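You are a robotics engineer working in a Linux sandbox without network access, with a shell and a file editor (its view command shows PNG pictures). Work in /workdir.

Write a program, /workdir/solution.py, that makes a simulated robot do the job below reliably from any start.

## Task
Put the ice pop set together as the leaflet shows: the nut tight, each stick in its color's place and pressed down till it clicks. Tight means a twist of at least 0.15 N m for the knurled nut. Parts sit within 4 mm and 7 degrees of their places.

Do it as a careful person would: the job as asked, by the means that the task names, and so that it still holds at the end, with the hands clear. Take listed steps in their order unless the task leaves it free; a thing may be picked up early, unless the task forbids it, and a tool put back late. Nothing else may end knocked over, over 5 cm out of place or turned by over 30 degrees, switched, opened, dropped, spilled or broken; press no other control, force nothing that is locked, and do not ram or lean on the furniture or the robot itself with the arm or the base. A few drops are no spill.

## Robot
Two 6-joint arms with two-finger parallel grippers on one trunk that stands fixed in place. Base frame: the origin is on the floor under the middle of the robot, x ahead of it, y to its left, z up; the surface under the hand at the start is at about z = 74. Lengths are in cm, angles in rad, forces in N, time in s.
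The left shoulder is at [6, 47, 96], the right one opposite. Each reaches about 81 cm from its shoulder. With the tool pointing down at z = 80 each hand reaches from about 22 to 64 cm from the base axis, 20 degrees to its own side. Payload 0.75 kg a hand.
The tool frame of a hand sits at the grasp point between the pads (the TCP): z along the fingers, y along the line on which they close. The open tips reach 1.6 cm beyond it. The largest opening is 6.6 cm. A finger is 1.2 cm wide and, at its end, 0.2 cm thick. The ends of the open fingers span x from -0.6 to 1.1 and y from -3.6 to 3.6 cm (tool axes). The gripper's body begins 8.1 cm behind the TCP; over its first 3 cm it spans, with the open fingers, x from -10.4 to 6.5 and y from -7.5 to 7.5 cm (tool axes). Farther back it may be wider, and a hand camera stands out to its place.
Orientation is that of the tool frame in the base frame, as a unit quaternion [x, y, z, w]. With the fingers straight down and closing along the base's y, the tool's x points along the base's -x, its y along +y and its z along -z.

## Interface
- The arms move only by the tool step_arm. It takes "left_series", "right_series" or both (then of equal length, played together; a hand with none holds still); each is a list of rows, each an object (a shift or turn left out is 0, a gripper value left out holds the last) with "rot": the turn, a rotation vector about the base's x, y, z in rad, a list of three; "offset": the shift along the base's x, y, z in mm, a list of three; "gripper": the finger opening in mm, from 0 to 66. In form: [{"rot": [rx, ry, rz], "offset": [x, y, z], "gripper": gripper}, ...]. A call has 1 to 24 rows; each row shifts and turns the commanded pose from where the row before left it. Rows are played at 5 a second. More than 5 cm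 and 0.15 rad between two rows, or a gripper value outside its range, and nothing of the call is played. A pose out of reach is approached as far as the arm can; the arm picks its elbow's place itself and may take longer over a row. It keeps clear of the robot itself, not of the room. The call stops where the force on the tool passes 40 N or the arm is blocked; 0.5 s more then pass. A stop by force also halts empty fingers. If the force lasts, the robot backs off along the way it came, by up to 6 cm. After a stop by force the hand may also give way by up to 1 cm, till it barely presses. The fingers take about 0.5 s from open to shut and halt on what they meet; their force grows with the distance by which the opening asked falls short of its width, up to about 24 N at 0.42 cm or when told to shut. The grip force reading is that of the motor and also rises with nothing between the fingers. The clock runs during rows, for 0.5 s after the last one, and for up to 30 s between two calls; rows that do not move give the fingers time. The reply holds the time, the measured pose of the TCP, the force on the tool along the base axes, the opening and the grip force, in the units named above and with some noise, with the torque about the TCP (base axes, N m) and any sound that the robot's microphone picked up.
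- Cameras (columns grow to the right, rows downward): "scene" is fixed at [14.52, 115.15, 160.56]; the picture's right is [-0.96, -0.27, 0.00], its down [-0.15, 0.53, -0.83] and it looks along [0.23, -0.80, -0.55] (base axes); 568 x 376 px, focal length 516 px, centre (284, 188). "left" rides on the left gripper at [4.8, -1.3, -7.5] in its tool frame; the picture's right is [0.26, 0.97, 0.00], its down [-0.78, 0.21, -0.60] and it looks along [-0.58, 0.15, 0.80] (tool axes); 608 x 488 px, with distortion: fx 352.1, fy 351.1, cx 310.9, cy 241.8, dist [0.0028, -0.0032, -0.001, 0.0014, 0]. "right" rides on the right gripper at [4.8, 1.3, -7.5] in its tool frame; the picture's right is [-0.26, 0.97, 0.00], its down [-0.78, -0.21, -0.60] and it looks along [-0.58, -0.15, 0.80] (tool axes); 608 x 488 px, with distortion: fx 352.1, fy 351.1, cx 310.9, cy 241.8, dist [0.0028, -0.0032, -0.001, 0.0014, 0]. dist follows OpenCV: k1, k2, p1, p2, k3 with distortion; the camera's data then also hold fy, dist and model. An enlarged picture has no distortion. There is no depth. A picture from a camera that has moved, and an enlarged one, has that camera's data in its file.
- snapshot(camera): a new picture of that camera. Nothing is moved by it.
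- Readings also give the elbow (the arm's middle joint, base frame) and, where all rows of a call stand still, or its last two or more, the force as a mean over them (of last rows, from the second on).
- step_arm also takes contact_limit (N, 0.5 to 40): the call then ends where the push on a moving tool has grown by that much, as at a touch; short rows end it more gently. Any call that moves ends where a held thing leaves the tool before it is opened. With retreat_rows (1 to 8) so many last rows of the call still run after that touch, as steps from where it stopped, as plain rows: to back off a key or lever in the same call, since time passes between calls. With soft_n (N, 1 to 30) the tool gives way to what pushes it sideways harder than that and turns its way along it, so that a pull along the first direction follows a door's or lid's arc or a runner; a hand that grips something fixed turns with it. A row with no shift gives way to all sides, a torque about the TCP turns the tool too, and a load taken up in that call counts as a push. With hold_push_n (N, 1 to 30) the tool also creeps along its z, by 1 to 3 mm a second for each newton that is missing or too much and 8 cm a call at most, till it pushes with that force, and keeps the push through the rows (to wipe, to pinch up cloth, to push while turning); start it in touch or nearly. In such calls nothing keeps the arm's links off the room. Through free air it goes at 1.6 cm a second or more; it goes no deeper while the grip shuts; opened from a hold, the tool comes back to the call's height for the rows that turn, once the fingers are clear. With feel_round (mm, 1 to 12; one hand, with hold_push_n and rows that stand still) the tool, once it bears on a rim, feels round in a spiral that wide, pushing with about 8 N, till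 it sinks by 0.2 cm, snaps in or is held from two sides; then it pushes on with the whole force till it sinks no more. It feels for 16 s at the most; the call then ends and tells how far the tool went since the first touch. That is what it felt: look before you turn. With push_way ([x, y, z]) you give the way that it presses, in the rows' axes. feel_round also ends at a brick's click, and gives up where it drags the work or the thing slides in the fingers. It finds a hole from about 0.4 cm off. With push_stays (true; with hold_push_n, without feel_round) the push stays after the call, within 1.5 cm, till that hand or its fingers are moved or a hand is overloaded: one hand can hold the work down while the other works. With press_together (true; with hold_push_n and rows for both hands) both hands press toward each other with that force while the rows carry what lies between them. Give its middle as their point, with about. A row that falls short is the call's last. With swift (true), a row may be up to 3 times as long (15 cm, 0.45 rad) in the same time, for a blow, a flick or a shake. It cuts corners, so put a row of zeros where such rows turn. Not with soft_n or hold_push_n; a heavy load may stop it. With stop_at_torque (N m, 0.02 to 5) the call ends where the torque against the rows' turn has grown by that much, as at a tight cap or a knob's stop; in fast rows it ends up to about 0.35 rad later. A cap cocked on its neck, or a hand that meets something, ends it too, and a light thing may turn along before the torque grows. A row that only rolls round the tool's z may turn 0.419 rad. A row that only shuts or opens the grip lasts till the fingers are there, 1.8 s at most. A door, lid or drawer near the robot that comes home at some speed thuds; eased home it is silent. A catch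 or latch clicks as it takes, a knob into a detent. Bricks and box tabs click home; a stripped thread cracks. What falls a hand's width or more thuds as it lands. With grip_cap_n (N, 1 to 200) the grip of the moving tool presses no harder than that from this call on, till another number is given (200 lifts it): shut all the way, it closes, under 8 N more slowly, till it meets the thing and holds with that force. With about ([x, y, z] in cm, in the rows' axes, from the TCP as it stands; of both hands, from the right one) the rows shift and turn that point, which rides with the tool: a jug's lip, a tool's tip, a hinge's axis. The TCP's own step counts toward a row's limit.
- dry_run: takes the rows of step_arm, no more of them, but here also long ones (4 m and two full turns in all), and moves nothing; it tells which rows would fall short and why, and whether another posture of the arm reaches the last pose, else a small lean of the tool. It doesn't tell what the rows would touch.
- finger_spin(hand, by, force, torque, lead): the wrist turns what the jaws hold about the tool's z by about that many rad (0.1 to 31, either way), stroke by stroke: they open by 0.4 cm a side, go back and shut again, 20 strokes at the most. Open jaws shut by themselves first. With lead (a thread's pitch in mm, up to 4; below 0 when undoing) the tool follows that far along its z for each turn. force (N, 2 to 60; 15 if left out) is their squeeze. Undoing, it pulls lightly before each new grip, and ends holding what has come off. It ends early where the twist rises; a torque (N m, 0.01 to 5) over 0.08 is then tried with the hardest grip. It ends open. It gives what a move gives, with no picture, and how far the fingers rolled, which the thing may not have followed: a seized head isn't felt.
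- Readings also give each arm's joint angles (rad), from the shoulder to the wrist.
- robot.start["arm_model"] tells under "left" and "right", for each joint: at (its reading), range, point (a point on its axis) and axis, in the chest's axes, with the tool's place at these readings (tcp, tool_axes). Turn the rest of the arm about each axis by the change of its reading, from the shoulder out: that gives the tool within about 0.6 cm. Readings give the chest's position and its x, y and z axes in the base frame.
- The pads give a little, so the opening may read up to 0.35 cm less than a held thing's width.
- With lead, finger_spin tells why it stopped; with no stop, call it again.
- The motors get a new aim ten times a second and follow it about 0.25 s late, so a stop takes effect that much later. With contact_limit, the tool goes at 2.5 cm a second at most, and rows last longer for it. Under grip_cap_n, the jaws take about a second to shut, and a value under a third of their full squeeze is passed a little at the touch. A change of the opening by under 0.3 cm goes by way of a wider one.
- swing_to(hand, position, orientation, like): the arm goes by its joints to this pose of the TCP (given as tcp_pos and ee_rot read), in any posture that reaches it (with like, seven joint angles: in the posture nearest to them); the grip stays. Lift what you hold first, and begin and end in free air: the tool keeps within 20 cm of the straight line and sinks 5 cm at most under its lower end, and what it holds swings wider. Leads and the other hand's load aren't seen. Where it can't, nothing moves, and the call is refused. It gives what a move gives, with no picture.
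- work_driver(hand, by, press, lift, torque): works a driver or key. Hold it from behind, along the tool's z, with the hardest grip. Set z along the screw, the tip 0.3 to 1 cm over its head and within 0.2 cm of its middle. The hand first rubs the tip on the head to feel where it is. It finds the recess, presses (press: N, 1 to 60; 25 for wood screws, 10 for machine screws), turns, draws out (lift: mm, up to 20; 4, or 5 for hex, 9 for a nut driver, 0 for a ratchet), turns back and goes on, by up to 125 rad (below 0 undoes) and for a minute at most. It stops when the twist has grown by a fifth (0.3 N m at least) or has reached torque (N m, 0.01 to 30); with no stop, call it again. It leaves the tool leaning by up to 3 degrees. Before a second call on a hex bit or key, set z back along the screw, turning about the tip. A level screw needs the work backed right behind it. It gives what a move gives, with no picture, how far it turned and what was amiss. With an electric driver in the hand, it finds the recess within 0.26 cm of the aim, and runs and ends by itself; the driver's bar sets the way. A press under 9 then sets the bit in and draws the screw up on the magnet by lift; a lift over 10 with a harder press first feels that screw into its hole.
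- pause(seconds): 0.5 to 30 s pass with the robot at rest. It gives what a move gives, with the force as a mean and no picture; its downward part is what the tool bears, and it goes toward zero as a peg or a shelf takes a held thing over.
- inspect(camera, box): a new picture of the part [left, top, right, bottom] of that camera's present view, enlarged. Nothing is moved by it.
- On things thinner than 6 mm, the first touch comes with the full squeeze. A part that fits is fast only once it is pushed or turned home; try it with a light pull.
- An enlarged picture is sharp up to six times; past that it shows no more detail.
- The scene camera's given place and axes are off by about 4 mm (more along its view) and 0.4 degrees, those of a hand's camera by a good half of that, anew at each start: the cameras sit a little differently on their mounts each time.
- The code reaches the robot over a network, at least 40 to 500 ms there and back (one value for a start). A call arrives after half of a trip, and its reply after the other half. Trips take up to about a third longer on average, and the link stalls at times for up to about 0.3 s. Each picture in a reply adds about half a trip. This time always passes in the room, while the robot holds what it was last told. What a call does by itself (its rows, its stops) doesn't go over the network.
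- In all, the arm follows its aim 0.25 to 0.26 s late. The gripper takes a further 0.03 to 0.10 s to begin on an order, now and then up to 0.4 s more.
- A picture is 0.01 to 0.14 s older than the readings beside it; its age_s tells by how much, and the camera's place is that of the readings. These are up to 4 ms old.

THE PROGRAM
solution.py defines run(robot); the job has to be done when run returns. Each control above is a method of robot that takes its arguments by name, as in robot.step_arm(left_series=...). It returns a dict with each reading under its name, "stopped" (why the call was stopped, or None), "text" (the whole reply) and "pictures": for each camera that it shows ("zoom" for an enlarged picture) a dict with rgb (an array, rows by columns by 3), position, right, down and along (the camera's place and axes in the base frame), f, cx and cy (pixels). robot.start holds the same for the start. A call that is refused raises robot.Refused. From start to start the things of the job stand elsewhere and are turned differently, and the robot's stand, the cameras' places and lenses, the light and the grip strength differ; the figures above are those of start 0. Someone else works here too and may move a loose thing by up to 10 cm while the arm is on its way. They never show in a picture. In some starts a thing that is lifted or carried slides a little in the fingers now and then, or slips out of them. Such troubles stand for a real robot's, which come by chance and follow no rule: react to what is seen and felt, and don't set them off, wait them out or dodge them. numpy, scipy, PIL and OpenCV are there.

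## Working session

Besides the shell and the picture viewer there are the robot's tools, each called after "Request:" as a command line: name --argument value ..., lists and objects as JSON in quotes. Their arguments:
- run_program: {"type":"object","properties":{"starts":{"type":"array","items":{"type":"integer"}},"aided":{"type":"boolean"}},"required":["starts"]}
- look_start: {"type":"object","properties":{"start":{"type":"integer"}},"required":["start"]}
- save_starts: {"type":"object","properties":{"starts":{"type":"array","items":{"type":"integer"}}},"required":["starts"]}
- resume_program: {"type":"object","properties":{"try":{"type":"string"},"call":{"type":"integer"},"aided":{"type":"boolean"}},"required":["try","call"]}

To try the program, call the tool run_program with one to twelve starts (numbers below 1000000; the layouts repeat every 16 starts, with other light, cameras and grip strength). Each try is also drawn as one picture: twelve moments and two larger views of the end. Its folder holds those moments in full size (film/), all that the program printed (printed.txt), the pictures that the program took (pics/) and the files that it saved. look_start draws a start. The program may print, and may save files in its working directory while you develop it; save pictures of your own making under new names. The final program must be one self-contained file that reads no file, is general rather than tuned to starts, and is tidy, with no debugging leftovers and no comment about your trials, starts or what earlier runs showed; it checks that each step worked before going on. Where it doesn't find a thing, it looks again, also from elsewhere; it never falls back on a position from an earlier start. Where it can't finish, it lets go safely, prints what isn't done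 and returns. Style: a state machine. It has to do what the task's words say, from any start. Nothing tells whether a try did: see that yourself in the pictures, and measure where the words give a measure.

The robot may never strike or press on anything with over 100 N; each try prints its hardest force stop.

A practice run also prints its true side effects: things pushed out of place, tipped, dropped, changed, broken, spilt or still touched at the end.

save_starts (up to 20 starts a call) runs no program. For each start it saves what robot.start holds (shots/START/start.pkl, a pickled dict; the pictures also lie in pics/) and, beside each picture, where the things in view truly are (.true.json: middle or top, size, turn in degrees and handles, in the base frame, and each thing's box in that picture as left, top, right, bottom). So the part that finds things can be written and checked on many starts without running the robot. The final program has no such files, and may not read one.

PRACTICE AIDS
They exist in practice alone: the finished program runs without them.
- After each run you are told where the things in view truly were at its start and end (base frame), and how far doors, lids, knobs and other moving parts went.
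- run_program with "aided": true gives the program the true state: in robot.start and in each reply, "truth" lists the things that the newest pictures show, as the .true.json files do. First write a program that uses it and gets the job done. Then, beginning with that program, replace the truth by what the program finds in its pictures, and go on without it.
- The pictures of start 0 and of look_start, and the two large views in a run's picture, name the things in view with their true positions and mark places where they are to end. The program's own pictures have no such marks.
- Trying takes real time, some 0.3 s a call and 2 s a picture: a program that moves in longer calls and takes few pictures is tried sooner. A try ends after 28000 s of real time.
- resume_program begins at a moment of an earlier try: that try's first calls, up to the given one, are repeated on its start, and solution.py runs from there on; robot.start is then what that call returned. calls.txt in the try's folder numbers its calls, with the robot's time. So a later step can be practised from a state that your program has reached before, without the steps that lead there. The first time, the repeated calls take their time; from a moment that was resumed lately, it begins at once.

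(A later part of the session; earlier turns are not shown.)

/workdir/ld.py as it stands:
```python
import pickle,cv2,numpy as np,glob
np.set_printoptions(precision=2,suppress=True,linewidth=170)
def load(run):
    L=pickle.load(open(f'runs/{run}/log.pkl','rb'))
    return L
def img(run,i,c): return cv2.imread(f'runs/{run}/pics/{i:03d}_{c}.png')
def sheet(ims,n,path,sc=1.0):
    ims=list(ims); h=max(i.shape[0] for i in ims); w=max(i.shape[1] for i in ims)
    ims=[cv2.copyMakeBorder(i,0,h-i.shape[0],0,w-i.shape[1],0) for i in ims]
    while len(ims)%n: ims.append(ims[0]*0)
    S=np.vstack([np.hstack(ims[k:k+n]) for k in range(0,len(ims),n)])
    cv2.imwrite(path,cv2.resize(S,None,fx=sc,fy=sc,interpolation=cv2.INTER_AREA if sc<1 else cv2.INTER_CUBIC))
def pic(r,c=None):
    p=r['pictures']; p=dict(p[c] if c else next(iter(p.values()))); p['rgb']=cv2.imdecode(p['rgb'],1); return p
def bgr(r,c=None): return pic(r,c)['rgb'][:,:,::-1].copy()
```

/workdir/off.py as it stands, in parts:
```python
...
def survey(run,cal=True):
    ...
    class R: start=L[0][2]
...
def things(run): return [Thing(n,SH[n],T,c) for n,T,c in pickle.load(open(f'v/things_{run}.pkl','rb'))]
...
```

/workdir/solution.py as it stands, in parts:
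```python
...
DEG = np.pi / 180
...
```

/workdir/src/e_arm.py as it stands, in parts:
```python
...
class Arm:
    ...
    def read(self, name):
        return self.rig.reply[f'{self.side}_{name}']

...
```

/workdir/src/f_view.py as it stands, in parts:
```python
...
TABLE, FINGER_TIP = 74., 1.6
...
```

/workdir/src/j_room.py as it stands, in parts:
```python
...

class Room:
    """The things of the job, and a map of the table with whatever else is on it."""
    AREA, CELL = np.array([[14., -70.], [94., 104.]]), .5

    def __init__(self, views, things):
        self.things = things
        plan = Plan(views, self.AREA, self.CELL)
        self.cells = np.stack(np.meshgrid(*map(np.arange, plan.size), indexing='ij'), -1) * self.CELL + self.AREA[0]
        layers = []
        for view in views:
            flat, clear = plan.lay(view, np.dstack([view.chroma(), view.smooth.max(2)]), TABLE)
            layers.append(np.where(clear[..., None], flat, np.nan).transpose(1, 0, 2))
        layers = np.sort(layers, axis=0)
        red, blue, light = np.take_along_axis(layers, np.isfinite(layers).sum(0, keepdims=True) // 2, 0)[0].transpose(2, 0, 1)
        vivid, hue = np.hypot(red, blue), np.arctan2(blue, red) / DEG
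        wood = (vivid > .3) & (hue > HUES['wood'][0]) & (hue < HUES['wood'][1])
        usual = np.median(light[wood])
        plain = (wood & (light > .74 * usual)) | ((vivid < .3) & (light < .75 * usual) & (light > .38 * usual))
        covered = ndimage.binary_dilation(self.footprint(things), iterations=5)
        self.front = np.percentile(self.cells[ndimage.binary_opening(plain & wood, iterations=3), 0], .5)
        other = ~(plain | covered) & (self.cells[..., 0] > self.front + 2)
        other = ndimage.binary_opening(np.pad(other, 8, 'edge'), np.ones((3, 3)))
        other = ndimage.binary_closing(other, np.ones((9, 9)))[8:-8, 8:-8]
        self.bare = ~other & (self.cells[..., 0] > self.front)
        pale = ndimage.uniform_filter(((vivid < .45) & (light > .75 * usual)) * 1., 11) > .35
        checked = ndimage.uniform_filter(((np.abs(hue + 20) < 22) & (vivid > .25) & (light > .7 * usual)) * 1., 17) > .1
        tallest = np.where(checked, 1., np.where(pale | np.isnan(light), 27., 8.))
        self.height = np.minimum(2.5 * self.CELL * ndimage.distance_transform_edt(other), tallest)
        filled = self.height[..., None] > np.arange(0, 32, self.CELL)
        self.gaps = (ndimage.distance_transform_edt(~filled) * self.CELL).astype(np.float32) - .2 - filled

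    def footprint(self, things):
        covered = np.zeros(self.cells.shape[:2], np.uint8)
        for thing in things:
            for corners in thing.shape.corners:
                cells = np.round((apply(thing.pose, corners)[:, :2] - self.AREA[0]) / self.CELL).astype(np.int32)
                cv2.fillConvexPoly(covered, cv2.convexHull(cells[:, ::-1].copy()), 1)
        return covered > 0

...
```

View /workdir/v/a.png

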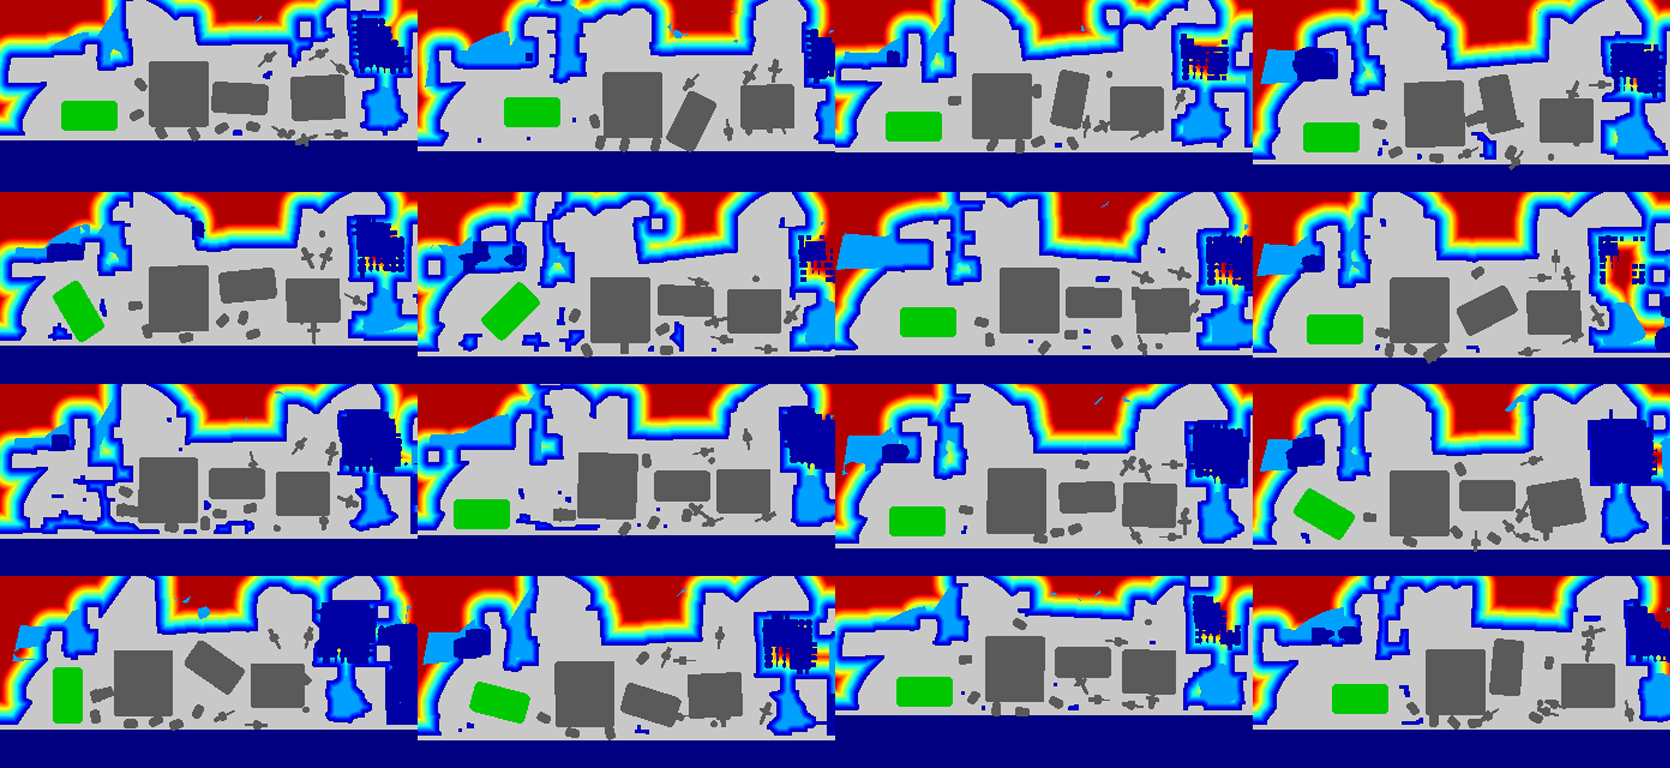

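```bash
cd /workdir; python - <<'E'
s=open('src/j_room.py').read()
a=s.index("        layers = []"); b=s.index("        vivid, hue =")
s=s[:a]+'''        layers = []
        for view in views:
            flat, clear = plan.lay(view, np.log(view.smooth + 4), TABLE)
            layers.append(np.where(clear[..., None], flat, np.nan).transpose(1, 0, 2))
        layers, casts = np.array(layers), np.zeros((len(views), 1, 1, 3), np.float32)
        for _ in range(8):
            colours = middle_value(layers - casts)
            casts[:, 0, 0] = [middle_value((layer - colours)[::2, ::2].reshape(-1, 3)) for layer in layers]
            casts = np.nan_to_num(casts)
        gray = middle_value(colours[self.footprint([t for t in things if t.shape.radius > 10])])
        for arm in {view.arm for view in views}:
            own = gray + np.median([cast[0, 0] for cast, view in zip(casts, views) if view.arm is arm], axis=0)
            arm.gray = own[[0, 2]] - own[1]
        red, blue = (colours[..., k] - colours[..., 1] - gray[k] + gray[1] for k in (0, 2))
        light = np.exp(colours[..., 1])
        self.dbg = red, blue, light, colours #DEBUG
'''+s[b:]
s=s.replace('''class Room:''','''def middle_value(values):
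    """The median along the first axis of those values that are known."""
    values = np.sort(values, axis=0)
    count = np.isfinite(values).sum(0, keepdims=True)
    return sum(np.take_along_axis(values, k, 0)[0] for k in (count // 2, (count - 1) // 2)) / 2


class Room:''')
open('src/j_room.py','w').write(s)
E
cat > t11.py <<'E'
from off import *
ims=[]
for run in sys.argv[1:]:
    g,V,truth=survey(run); K=things(run); R=Room(V,K); r,b,l,c=R.dbg; viv=np.hypot(r,b); hue=np.arctan2(b,r)/DEG
    w=(viv>.3)&(hue<-45)&(hue>-90); print(run,[a.gray for a in g.arms],np.percentile(viv[w],[2,50,98]),np.percentile(hue[w],[5,50,95]))
    f=lambda a:cv2.applyColorMap(np.nan_to_num(a*255).clip(0,255).astype(np.uint8),cv2.COLORMAP_JET)
    ims+=[i[::-1,::-1] for i in(np.nan_to_num(np.exp(c)).clip(0,255).astype(np.uint8)[...,::-1],f(viv),f(-hue/90),f(l/np.median(l[w])/1.5))]
sheet(ims,4,'v/a.png',1.2)
E
python t11.py 010_start{4,5,7} 011_start{8,9}
```

```text
010_start4 [array([ 0.09, -0.13], dtype=float32), array([ 0.08, -0.13], dtype=float32)] [0.31 0.4  0.6 ] [-64.07 -59.76 -51.77]
010_start5 [array([ 0.02, -0.12], dtype=float32), array([-0.01, -0.12], dtype=float32)] [0.31 0.39 0.55] [-62.58 -57.8  -53.36]
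010_start7 [array([ 0.03, -0.13], dtype=float32), array([-0.01, -0.13], dtype=float32)] [0.31 0.41 0.55] [-65.57 -57.11 -52.23]
011_start8 [array([ 0.02, -0.13], dtype=float32), array([ 0.05, -0.14], dtype=float32)] [0.3  0.35 0.5 ] [-65.68 -62.48 -53.54]
011_start9 [array([ 0.03, -0.1 ], dtype=float32), array([ 0.05, -0.18], dtype=float32)] [0.3  0.36 0.51] [-66.25 -62.43 -55.09]
```

View /workdir/v/a.png

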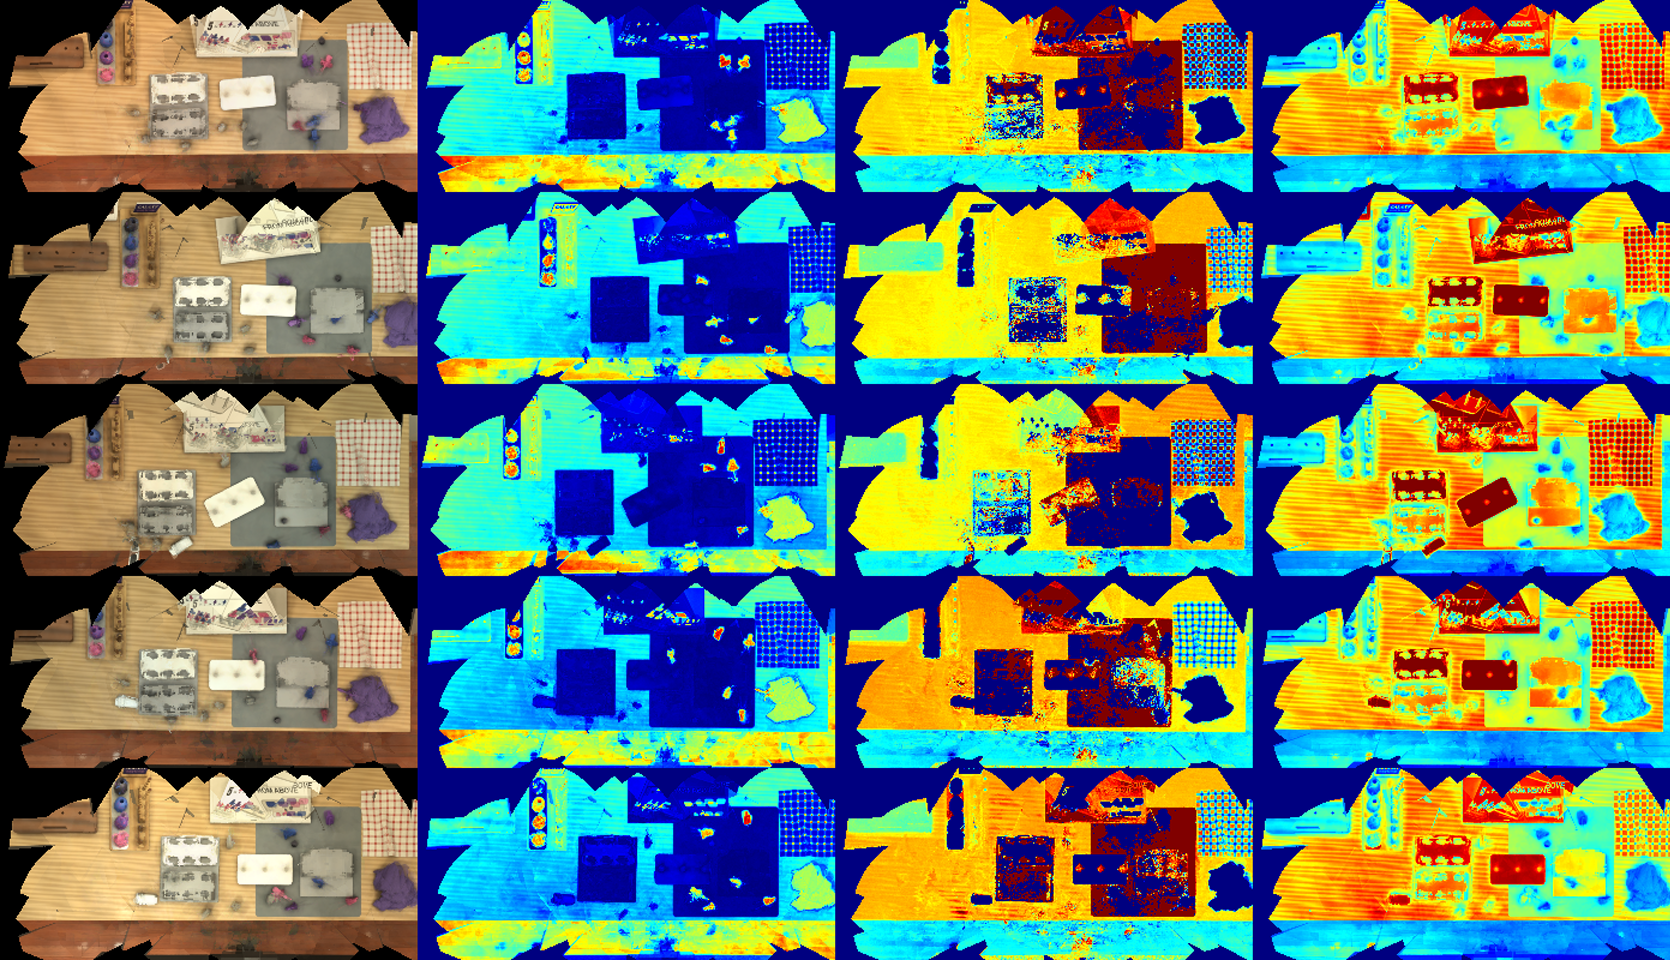

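```bash
cd /workdir && ls && wc -l src/*.py
```

```text
exp
ld.py
lst.py
m2.py
m3.py
m4.py
m5.py
m6.py
m7.py
m8.py
m9.py
measure.py
off.py
pics
r6.sh
runs
shots
solution.py
src
start0
t1.py
t10.py
t11.py
t2.py
t3.py
t4.py
t5.py
t6.py
t7.py
t8.py
t9.py
truecam.py
v
   80 src/a_geo.py
  131 src/b_shape.py
   30 src/c_parts.py
   61 src/d_kin.py
  171 src/e_arm.py
  119 src/f_view.py
  138 src/g_fit.py
  132 src/h_calib.py
  199 src/i_find.py
  111 src/j_room.py
  194 src/k_grasp.py
 1366 total
```

```bash
cd /workdir && cat src/a_geo.py src/b_shape.py src/c_parts.py src/d_kin.py
```

```text
"""Puts the ice pop set together: stand, frame, nut, molds, sticks.

Lengths are in cm, angles in rad and poses are 4x4 matrices in the base frame.
"""
import collections
import functools
import itertools

import cv2
import numpy as np
from scipy import ndimage, sparse, spatial

# ---------------------------------------------------------------- geometry

EX, EY, EZ = np.eye(3)
DEG = np.pi / 180
norm = np.linalg.norm


def unit(v):
    return np.asarray(v, float) / max(norm(v), 1e-12)


def rot(vector):
    return cv2.Rodrigues(np.asarray(vector, float))[0]


def rotvec(matrix):
    return cv2.Rodrigues(np.ascontiguousarray(matrix[:3, :3]))[0].ravel()


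def pose(rotation=None, position=(0, 0, 0)):
    T = np.eye(4)
    if rotation is not None:
        T[:3, :3] = rotation
    T[:3, 3] = position
    return T


def shift(x=0., y=0., z=0.):
    return pose(None, (x, y, z))


def turn(vector):
    return pose(rot(vector))


def inv(T):
    return pose(T[:3, :3].T, -T[:3, :3].T @ T[:3, 3])


def apply(T, points):
    return np.asarray(points, float) @ T[:3, :3].T + T[:3, 3]


def delta(A, B):
    """The turn and the shift, along the outer frame's axes, that lead from A to B."""
    return np.r_[rotvec(B[:3, :3] @ A[:3, :3].T), B[:3, 3] - A[:3, 3]]


def moved(T, step):
    return pose(rot(step[:3]) @ T[:3, :3], T[:3, 3] + step[3:])


def angle_between(a, b):
    return float(np.arccos(np.clip(unit(a) @ unit(b), -1, 1)))


def heading(v):
    return float(np.arctan2(v[1], v[0]))


def level(x, y, z, yaw):
    return pose(rot(EZ * yaw), (x, y, z))


def wrap(angle, period=2 * np.pi):
    return (angle + period / 2) % period - period / 2


# ---------------------------------------------------------------- shapes of the parts

def ring(a, b, r, z, x=0., y=0., n=4):
    """A level rounded rectangle with half sizes a, b and corner radius r."""
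    r = min(r, a - .01, b - .01)
    points = []
    for k, (sx, sy) in enumerate(((1, 1), (-1, 1), (-1, -1), (1, -1))):
        for t in np.linspace(k, k + 1, n + 1) * np.pi / 2:
            points.append((x + sx * (a - r) + r * np.cos(t), y + sy * (b - r) + r * np.sin(t), z))
    return np.array(points)


def disc(r, z, x=0., y=0., n=20):
    t = np.arange(n) * 2 * np.pi / n
    return np.c_[x + r * np.cos(t), y + r * np.sin(t), np.full(n, z)]


def slab(a, b, r, z0, z1, x=0., y=0.):
    return [ring(a, b, r, z0, x, y), ring(a, b, r, z1, x, y)]


def tongue(a, b, r, root, end):
    """A plate of half width a and half thickness b that runs along z and has a rounded end."""
    s = np.sign(end - root)
    t = np.linspace(0, np.pi / 2, 5)
    side = np.c_[np.r_[a, a - r + r * np.cos(t)], np.r_[root, end - s * r * (1 - np.sin(t))]]
    outline = np.vstack([side, side[::-1] * [-1, 1]])
    return [np.c_[outline[:, 0], np.full(len(outline), y), outline[:, 1]] for y in (-b, b)]


class Shape:
    """Convex solids, each lofted through rings, with openings in their top faces.

    It keeps points along all edges, and tells which of them a camera sees.
    """

    def __init__(self, solids, openings=(), spacing=.3):
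        self.corners, self.planes, self.openings, samples = [], [], list(openings), []
        for index, rings in enumerate(solids):
            self._add_solid(np.array(rings), index, samples, spacing)
        for index, outline, _ in self.openings:
            for p, q in zip(outline, np.roll(outline, -1, 0)):
                self._add_edge(samples, p, q, EZ, unit(np.cross(EZ, q - p)), index, spacing, True)
        (self.point, self.tangent, self.face_a, self.face_b, self.solid, self.length,
         self.is_opening) = map(np.array, zip(*samples))
        self.sharp = np.einsum('ij,ij->i', self.face_a, self.face_b) < .5
        self.on_top = np.maximum(self.face_a[:, 2], self.face_b[:, 2]) > .99
        self.middle = (self.point.min(0) + self.point.max(0)) / 2
        self.half = self.point.max(0) - self.middle
        self.radius = norm(self.point - self.middle, axis=1).max()
        self.cloud = self.point[np.unique(np.round(self.point / .8), axis=0, return_index=True)[1]]

    def _add_solid(self, rings, index, samples, spacing):
        middle = rings.mean((0, 1))

        def outward(p, u, v):
            normal = unit(np.cross(u, v))
            return normal if normal @ (p - middle) > 0 else -normal

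        count = rings.shape[1]
        after = np.roll(rings, -1, 1)
        ends = [outward(r[0], r[count // 3] - r[0], r[2 * count // 3] - r[0]) for r in rings[[0, -1]]]
        sides = [[outward(p, q - p, up - p) for p, q, up in zip(rings[k], after[k], rings[k + 1])]
                 for k in range(len(rings) - 1)]
        faces = [[ends[0]] * count] + sides + [[ends[1]] * count]
        planes = [np.r_[n, n @ r[0]] for n, r in zip(ends, rings[[0, -1]])]
        for k, j in itertools.product(range(len(rings)), range(count)):
            self._add_edge(samples, rings[k, j], after[k, j], faces[k][j], faces[k + 1][j], index, spacing)
            if k < len(sides):
                self._add_edge(samples, rings[k, j], rings[k + 1, j], sides[k][j - 1], sides[k][j], index, spacing)
                planes.append(np.r_[sides[k][j], sides[k][j] @ rings[k, j]])
        self.corners.append(rings.reshape(-1, 3))
        self.planes.append(np.array(planes))

    @staticmethod
    def _add_edge(samples, p, q, face_a, face_b, index, spacing, opening=False):
        length = norm(q - p)
        count = max(1, round(length / spacing))
        if length > .03:
            for t in (np.arange(count) + .5) / count:
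                samples.append((p + t * (q - p), unit(q - p), face_a, face_b, index, length / count, opening))

    def distance(self, points, hollow=False):
        """About how far points in the shape's frame lie outside it; if hollow, its openings count as outside."""
        each = [(points @ planes[:, :3].T - planes[:, 3]).max(1) for planes in self.planes]
        for solid, outline, _ in self.openings if hollow else ():
            low, high = outline[:, :2].min(0), outline[:, :2].max(0)
            each[solid] = np.maximum(each[solid], np.minimum(points[:, :2] - low, high - points[:, :2]).min(1))
        return np.min(each, axis=0)

    def hides(self, eye, points, own=None):
        """Which points lie behind this shape for the eye; all in the shape's frame."""
        hidden = np.zeros(len(points), bool)
        rays = points - eye
        for index, planes in enumerate(self.planes):
            rate = rays @ planes[:, :3].T
            rate[np.abs(rate) < 1e-9] = 1e-9
            t = (planes[:, 3] - planes[:, :3] @ eye) / rate
            enter = np.where(rate < 0, t, 0).max(1)
            hit = enter < np.where(rate > 0, t, 1).min(1).clip(None, 1) - 1e-4
            if own is not None:
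                hit &= own != index
            for solid, outline, through in self.openings:
                if solid == index and through and hit.any():
                    heights = self.corners[index][:, 2]
                    hit &= ~(self._passes(eye, rays, outline, heights.min())
                             & self._passes(eye, rays, outline, heights.max()))
            hidden |= hit
        return hidden

    @staticmethod
    def _passes(eye, rays, outline, z):
        at = eye[:2] + rays[:, :2] * np.minimum((z - eye[2]) / (rays[:, 2:] + 1e-9), 1)
        low, high = outline[:, :2].min(0), outline[:, :2].max(0)
        return (np.abs((2 * at - low - high) / (high - low - .1)) ** 4).sum(1) < 1

    def seen_edges(self, eye, creases):
        """Indices of the edge points that an eye in the shape's frame sees, and which are on its outline."""
        look = eye - self.point
        a = np.einsum('ij,ij->i', look, self.face_a) > 0
        b = np.einsum('ij,ij->i', look, self.face_b) > 0
        chosen = np.where(self.is_opening, a & creases, (a != b) | (a & self.sharp & creases))
        index = np.flatnonzero(chosen)
        out = self.face_a[index] + self.face_b[index]
        points = self.point[index] + .02 * out
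        if not creases:
            points = eye + (points - eye) * 3
        index = index[~self.hides(eye, points, self.solid[index])]
        return index, (a != b)[index]


POST_X, POST_TOP, PIN_TOP, STUD_TOP = 8.8, 7., 8., 8.7
FRAME_THICK, FLANGE_Z, MOLD_TOP, NUT_TOP = .5, 6.1, 8.8, 1.7
HANDLE_END, BLADE_END = 4.2, -5.4
SLOTS = [(x, y) for y in (3.6, -3.6) for x in (-6.6, 0., 6.6)]

STAND = Shape([slab(11.5, 6.2, 1.6, 0, .8)]
              + [[disc(1.05, .8, x), disc(.8, 1.4, x)] for x in (-POST_X, 0, POST_X)]
              + [[disc(.8, 1.2, x), disc(.8, POST_TOP, x)] for x in (-POST_X, 0, POST_X)]
              + [[disc(r, z, x, n=12) for r, z in ((.35, POST_TOP), (.35, 7.75), (.16, PIN_TOP))]
                 for x in (-POST_X, POST_X)]
              + [[disc(r, z, n=12) for r, z in ((.3, POST_TOP), (.3, 8.55), (.18, STUD_TOP))]], spacing=.4)
FRAME = Shape([slab(11.2, 5.8, 1.2, 0, FRAME_THICK)]
              + [slab(.22, 1.7, .1, FRAME_THICK, 2.5, x) for x in (-10.97, 10.97)],
              [(0, ring(2.4, 1.4, .8, FRAME_THICK, x, y), True) for x, y in SLOTS]
              + [(0, disc(.42, FRAME_THICK, x, n=12), True) for x in (-POST_X, 0, POST_X)], spacing=.4)
MOLD = Shape([[ring(1.75, .7, .55, 0), ring(1.96, .9, .72, .3), ring(2.27, 1.27, .8, FLANGE_Z)],
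              slab(2.65, 1.65, 1.05, FLANGE_Z, 6.4), slab(2.26, 1.26, .8, 6.4, MOLD_TOP)],
             [(2, ring(2., 1., .58, MOLD_TOP), False)])
STICK = Shape([slab(2.6, 1.6, 1., 0, .35), tongue(.97, .58, .83, .35, HANDLE_END),
               slab(1.9, .9, .55, -.5, 0), tongue(.53, .15, .48, -.5, BLADE_END)], spacing=.25)
NUT = Shape([[disc(1.14, 0), disc(1.14, NUT_TOP)]], spacing=.2)
MOLD_BOARD = Shape([slab(12.2, 13.5, 1., 0, .5), slab(11.1, 5.9, 1., .5, 3., 0, -7.1)],
                   [(1, ring(2.3, 1.25, .75, 3., x, y), False) for x in (-7.2, 0, 7.2) for y in (-4.05, -10.05)],
                   spacing=.6)
STICK_BOARD = Shape([slab(11., 9., 1., 0, .5), slab(10.5, 5., .8, 5.5, 6.5, 0, 3.4)]
                    + [slab(.3, 4.8, .2, .5, 5.5, x, 3.4) for x in (-9.6, 9.6)],
                    [(1, ring(.65, .25, .05, 6.5, x, y, 1), False) for x in (-7.2, 0, 7.2) for y in (.4, 6.4)],
                    spacing=.6)


# ---------------------------------------------------------------- kinematics

JOINTS = [0, 1, 3, 4, 5, 6]


def from_quaternion(q):
    q = unit(q)
    return rot(unit(q[:3]) * 2 * np.arctan2(norm(q[:3]), q[3]))


class Linkage:
    """One arm's geometry. Joint angles count as on the right arm; the left arm's readings are mirrored."""

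    def __init__(self, start, side):
        model = start['arm_model'][side]
        self.signs = np.ones(6) if side == 'right' else np.array([-1., 1, 1, -1, 1, -1])
        shoulder, elbow, wrist = np.array(model['point'])[[1, 3, 5]]
        self.shoulder, self.foot = shoulder + start['chest position'], np.eye(3)
        self.upper, self.fore = norm(elbow - shoulder), norm(wrist - elbow)
        self.hand = norm(model['tcp'] - wrist)
        ahead = rot(EZ * self.signs[0] * model['at'][0])[:, 0]
        self.crook = np.arctan2((elbow - shoulder) @ ahead, (elbow - shoulder)[2]) - model['at'][1]
        self.low, self.high = np.array(model['range'])[JOINTS].T

    def chain(self, q):
        """The tool's pose, the joints' axes and a point on each axis."""
        base = self.foot @ rot(EZ * q[0])
        elbow = self.shoulder + base @ rot(EY * (q[1] + self.crook)) @ EZ * self.upper
        fore = base @ rot(EY * (q[1] + q[2]))
        wrist = elbow + fore[:, 2] * self.fore
        rolled = fore @ rot(EZ * q[3])
        tool = rolled @ rot(EY * q[4]) @ rot(EZ * q[5])
        axes = np.array([base[:, 2], base[:, 1], base[:, 1], fore[:, 2], rolled[:, 1], tool[:, 2]])
        points = np.array([self.shoulder, self.shoulder, elbow, wrist, wrist, wrist])
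        return pose(tool, wrist + tool[:, 2] * self.hand), axes, points

    def forward(self, q):
        return self.chain(q)[0]

    def inverse(self, T):
        """Joint angles with the elbow up and the wrist bent down; None when the pose is too far."""
        reach = (T[:3, 3] - T[:3, 2] * self.hand - self.shoulder) @ self.foot
        cosine = (reach @ reach - self.upper ** 2 - self.fore ** 2) / (2 * self.upper * self.fore)
        if abs(cosine) > 1:
            return None
        bend = np.arccos(cosine)
        lean = (np.arctan2(norm(reach[:2]), reach[2])
                - np.arctan2(self.fore * np.sin(bend), self.upper + self.fore * cosine))
        waist = heading(reach)
        W = (self.foot @ rot(EZ * waist) @ rot(EY * (lean + bend))).T @ T[:3, :3]
        return np.array([waist, lean - self.crook, bend + self.crook, np.arctan2(W[1, 2], W[0, 2]),
                         np.arccos(np.clip(W[2, 2], -1, 1)), np.arctan2(W[2, 1], -W[2, 0])])

    def slack(self, q):
        """How far the posture is from a joint's end, from a stretched elbow and from a straight wrist."""
        if q is None:
            return -1.
        return min((q - self.low).min() - .08, (self.high - q).min() - .08,
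                   q[2] - self.crook - .33, q[4] - .25, 2.3 - abs(q[3]))
```

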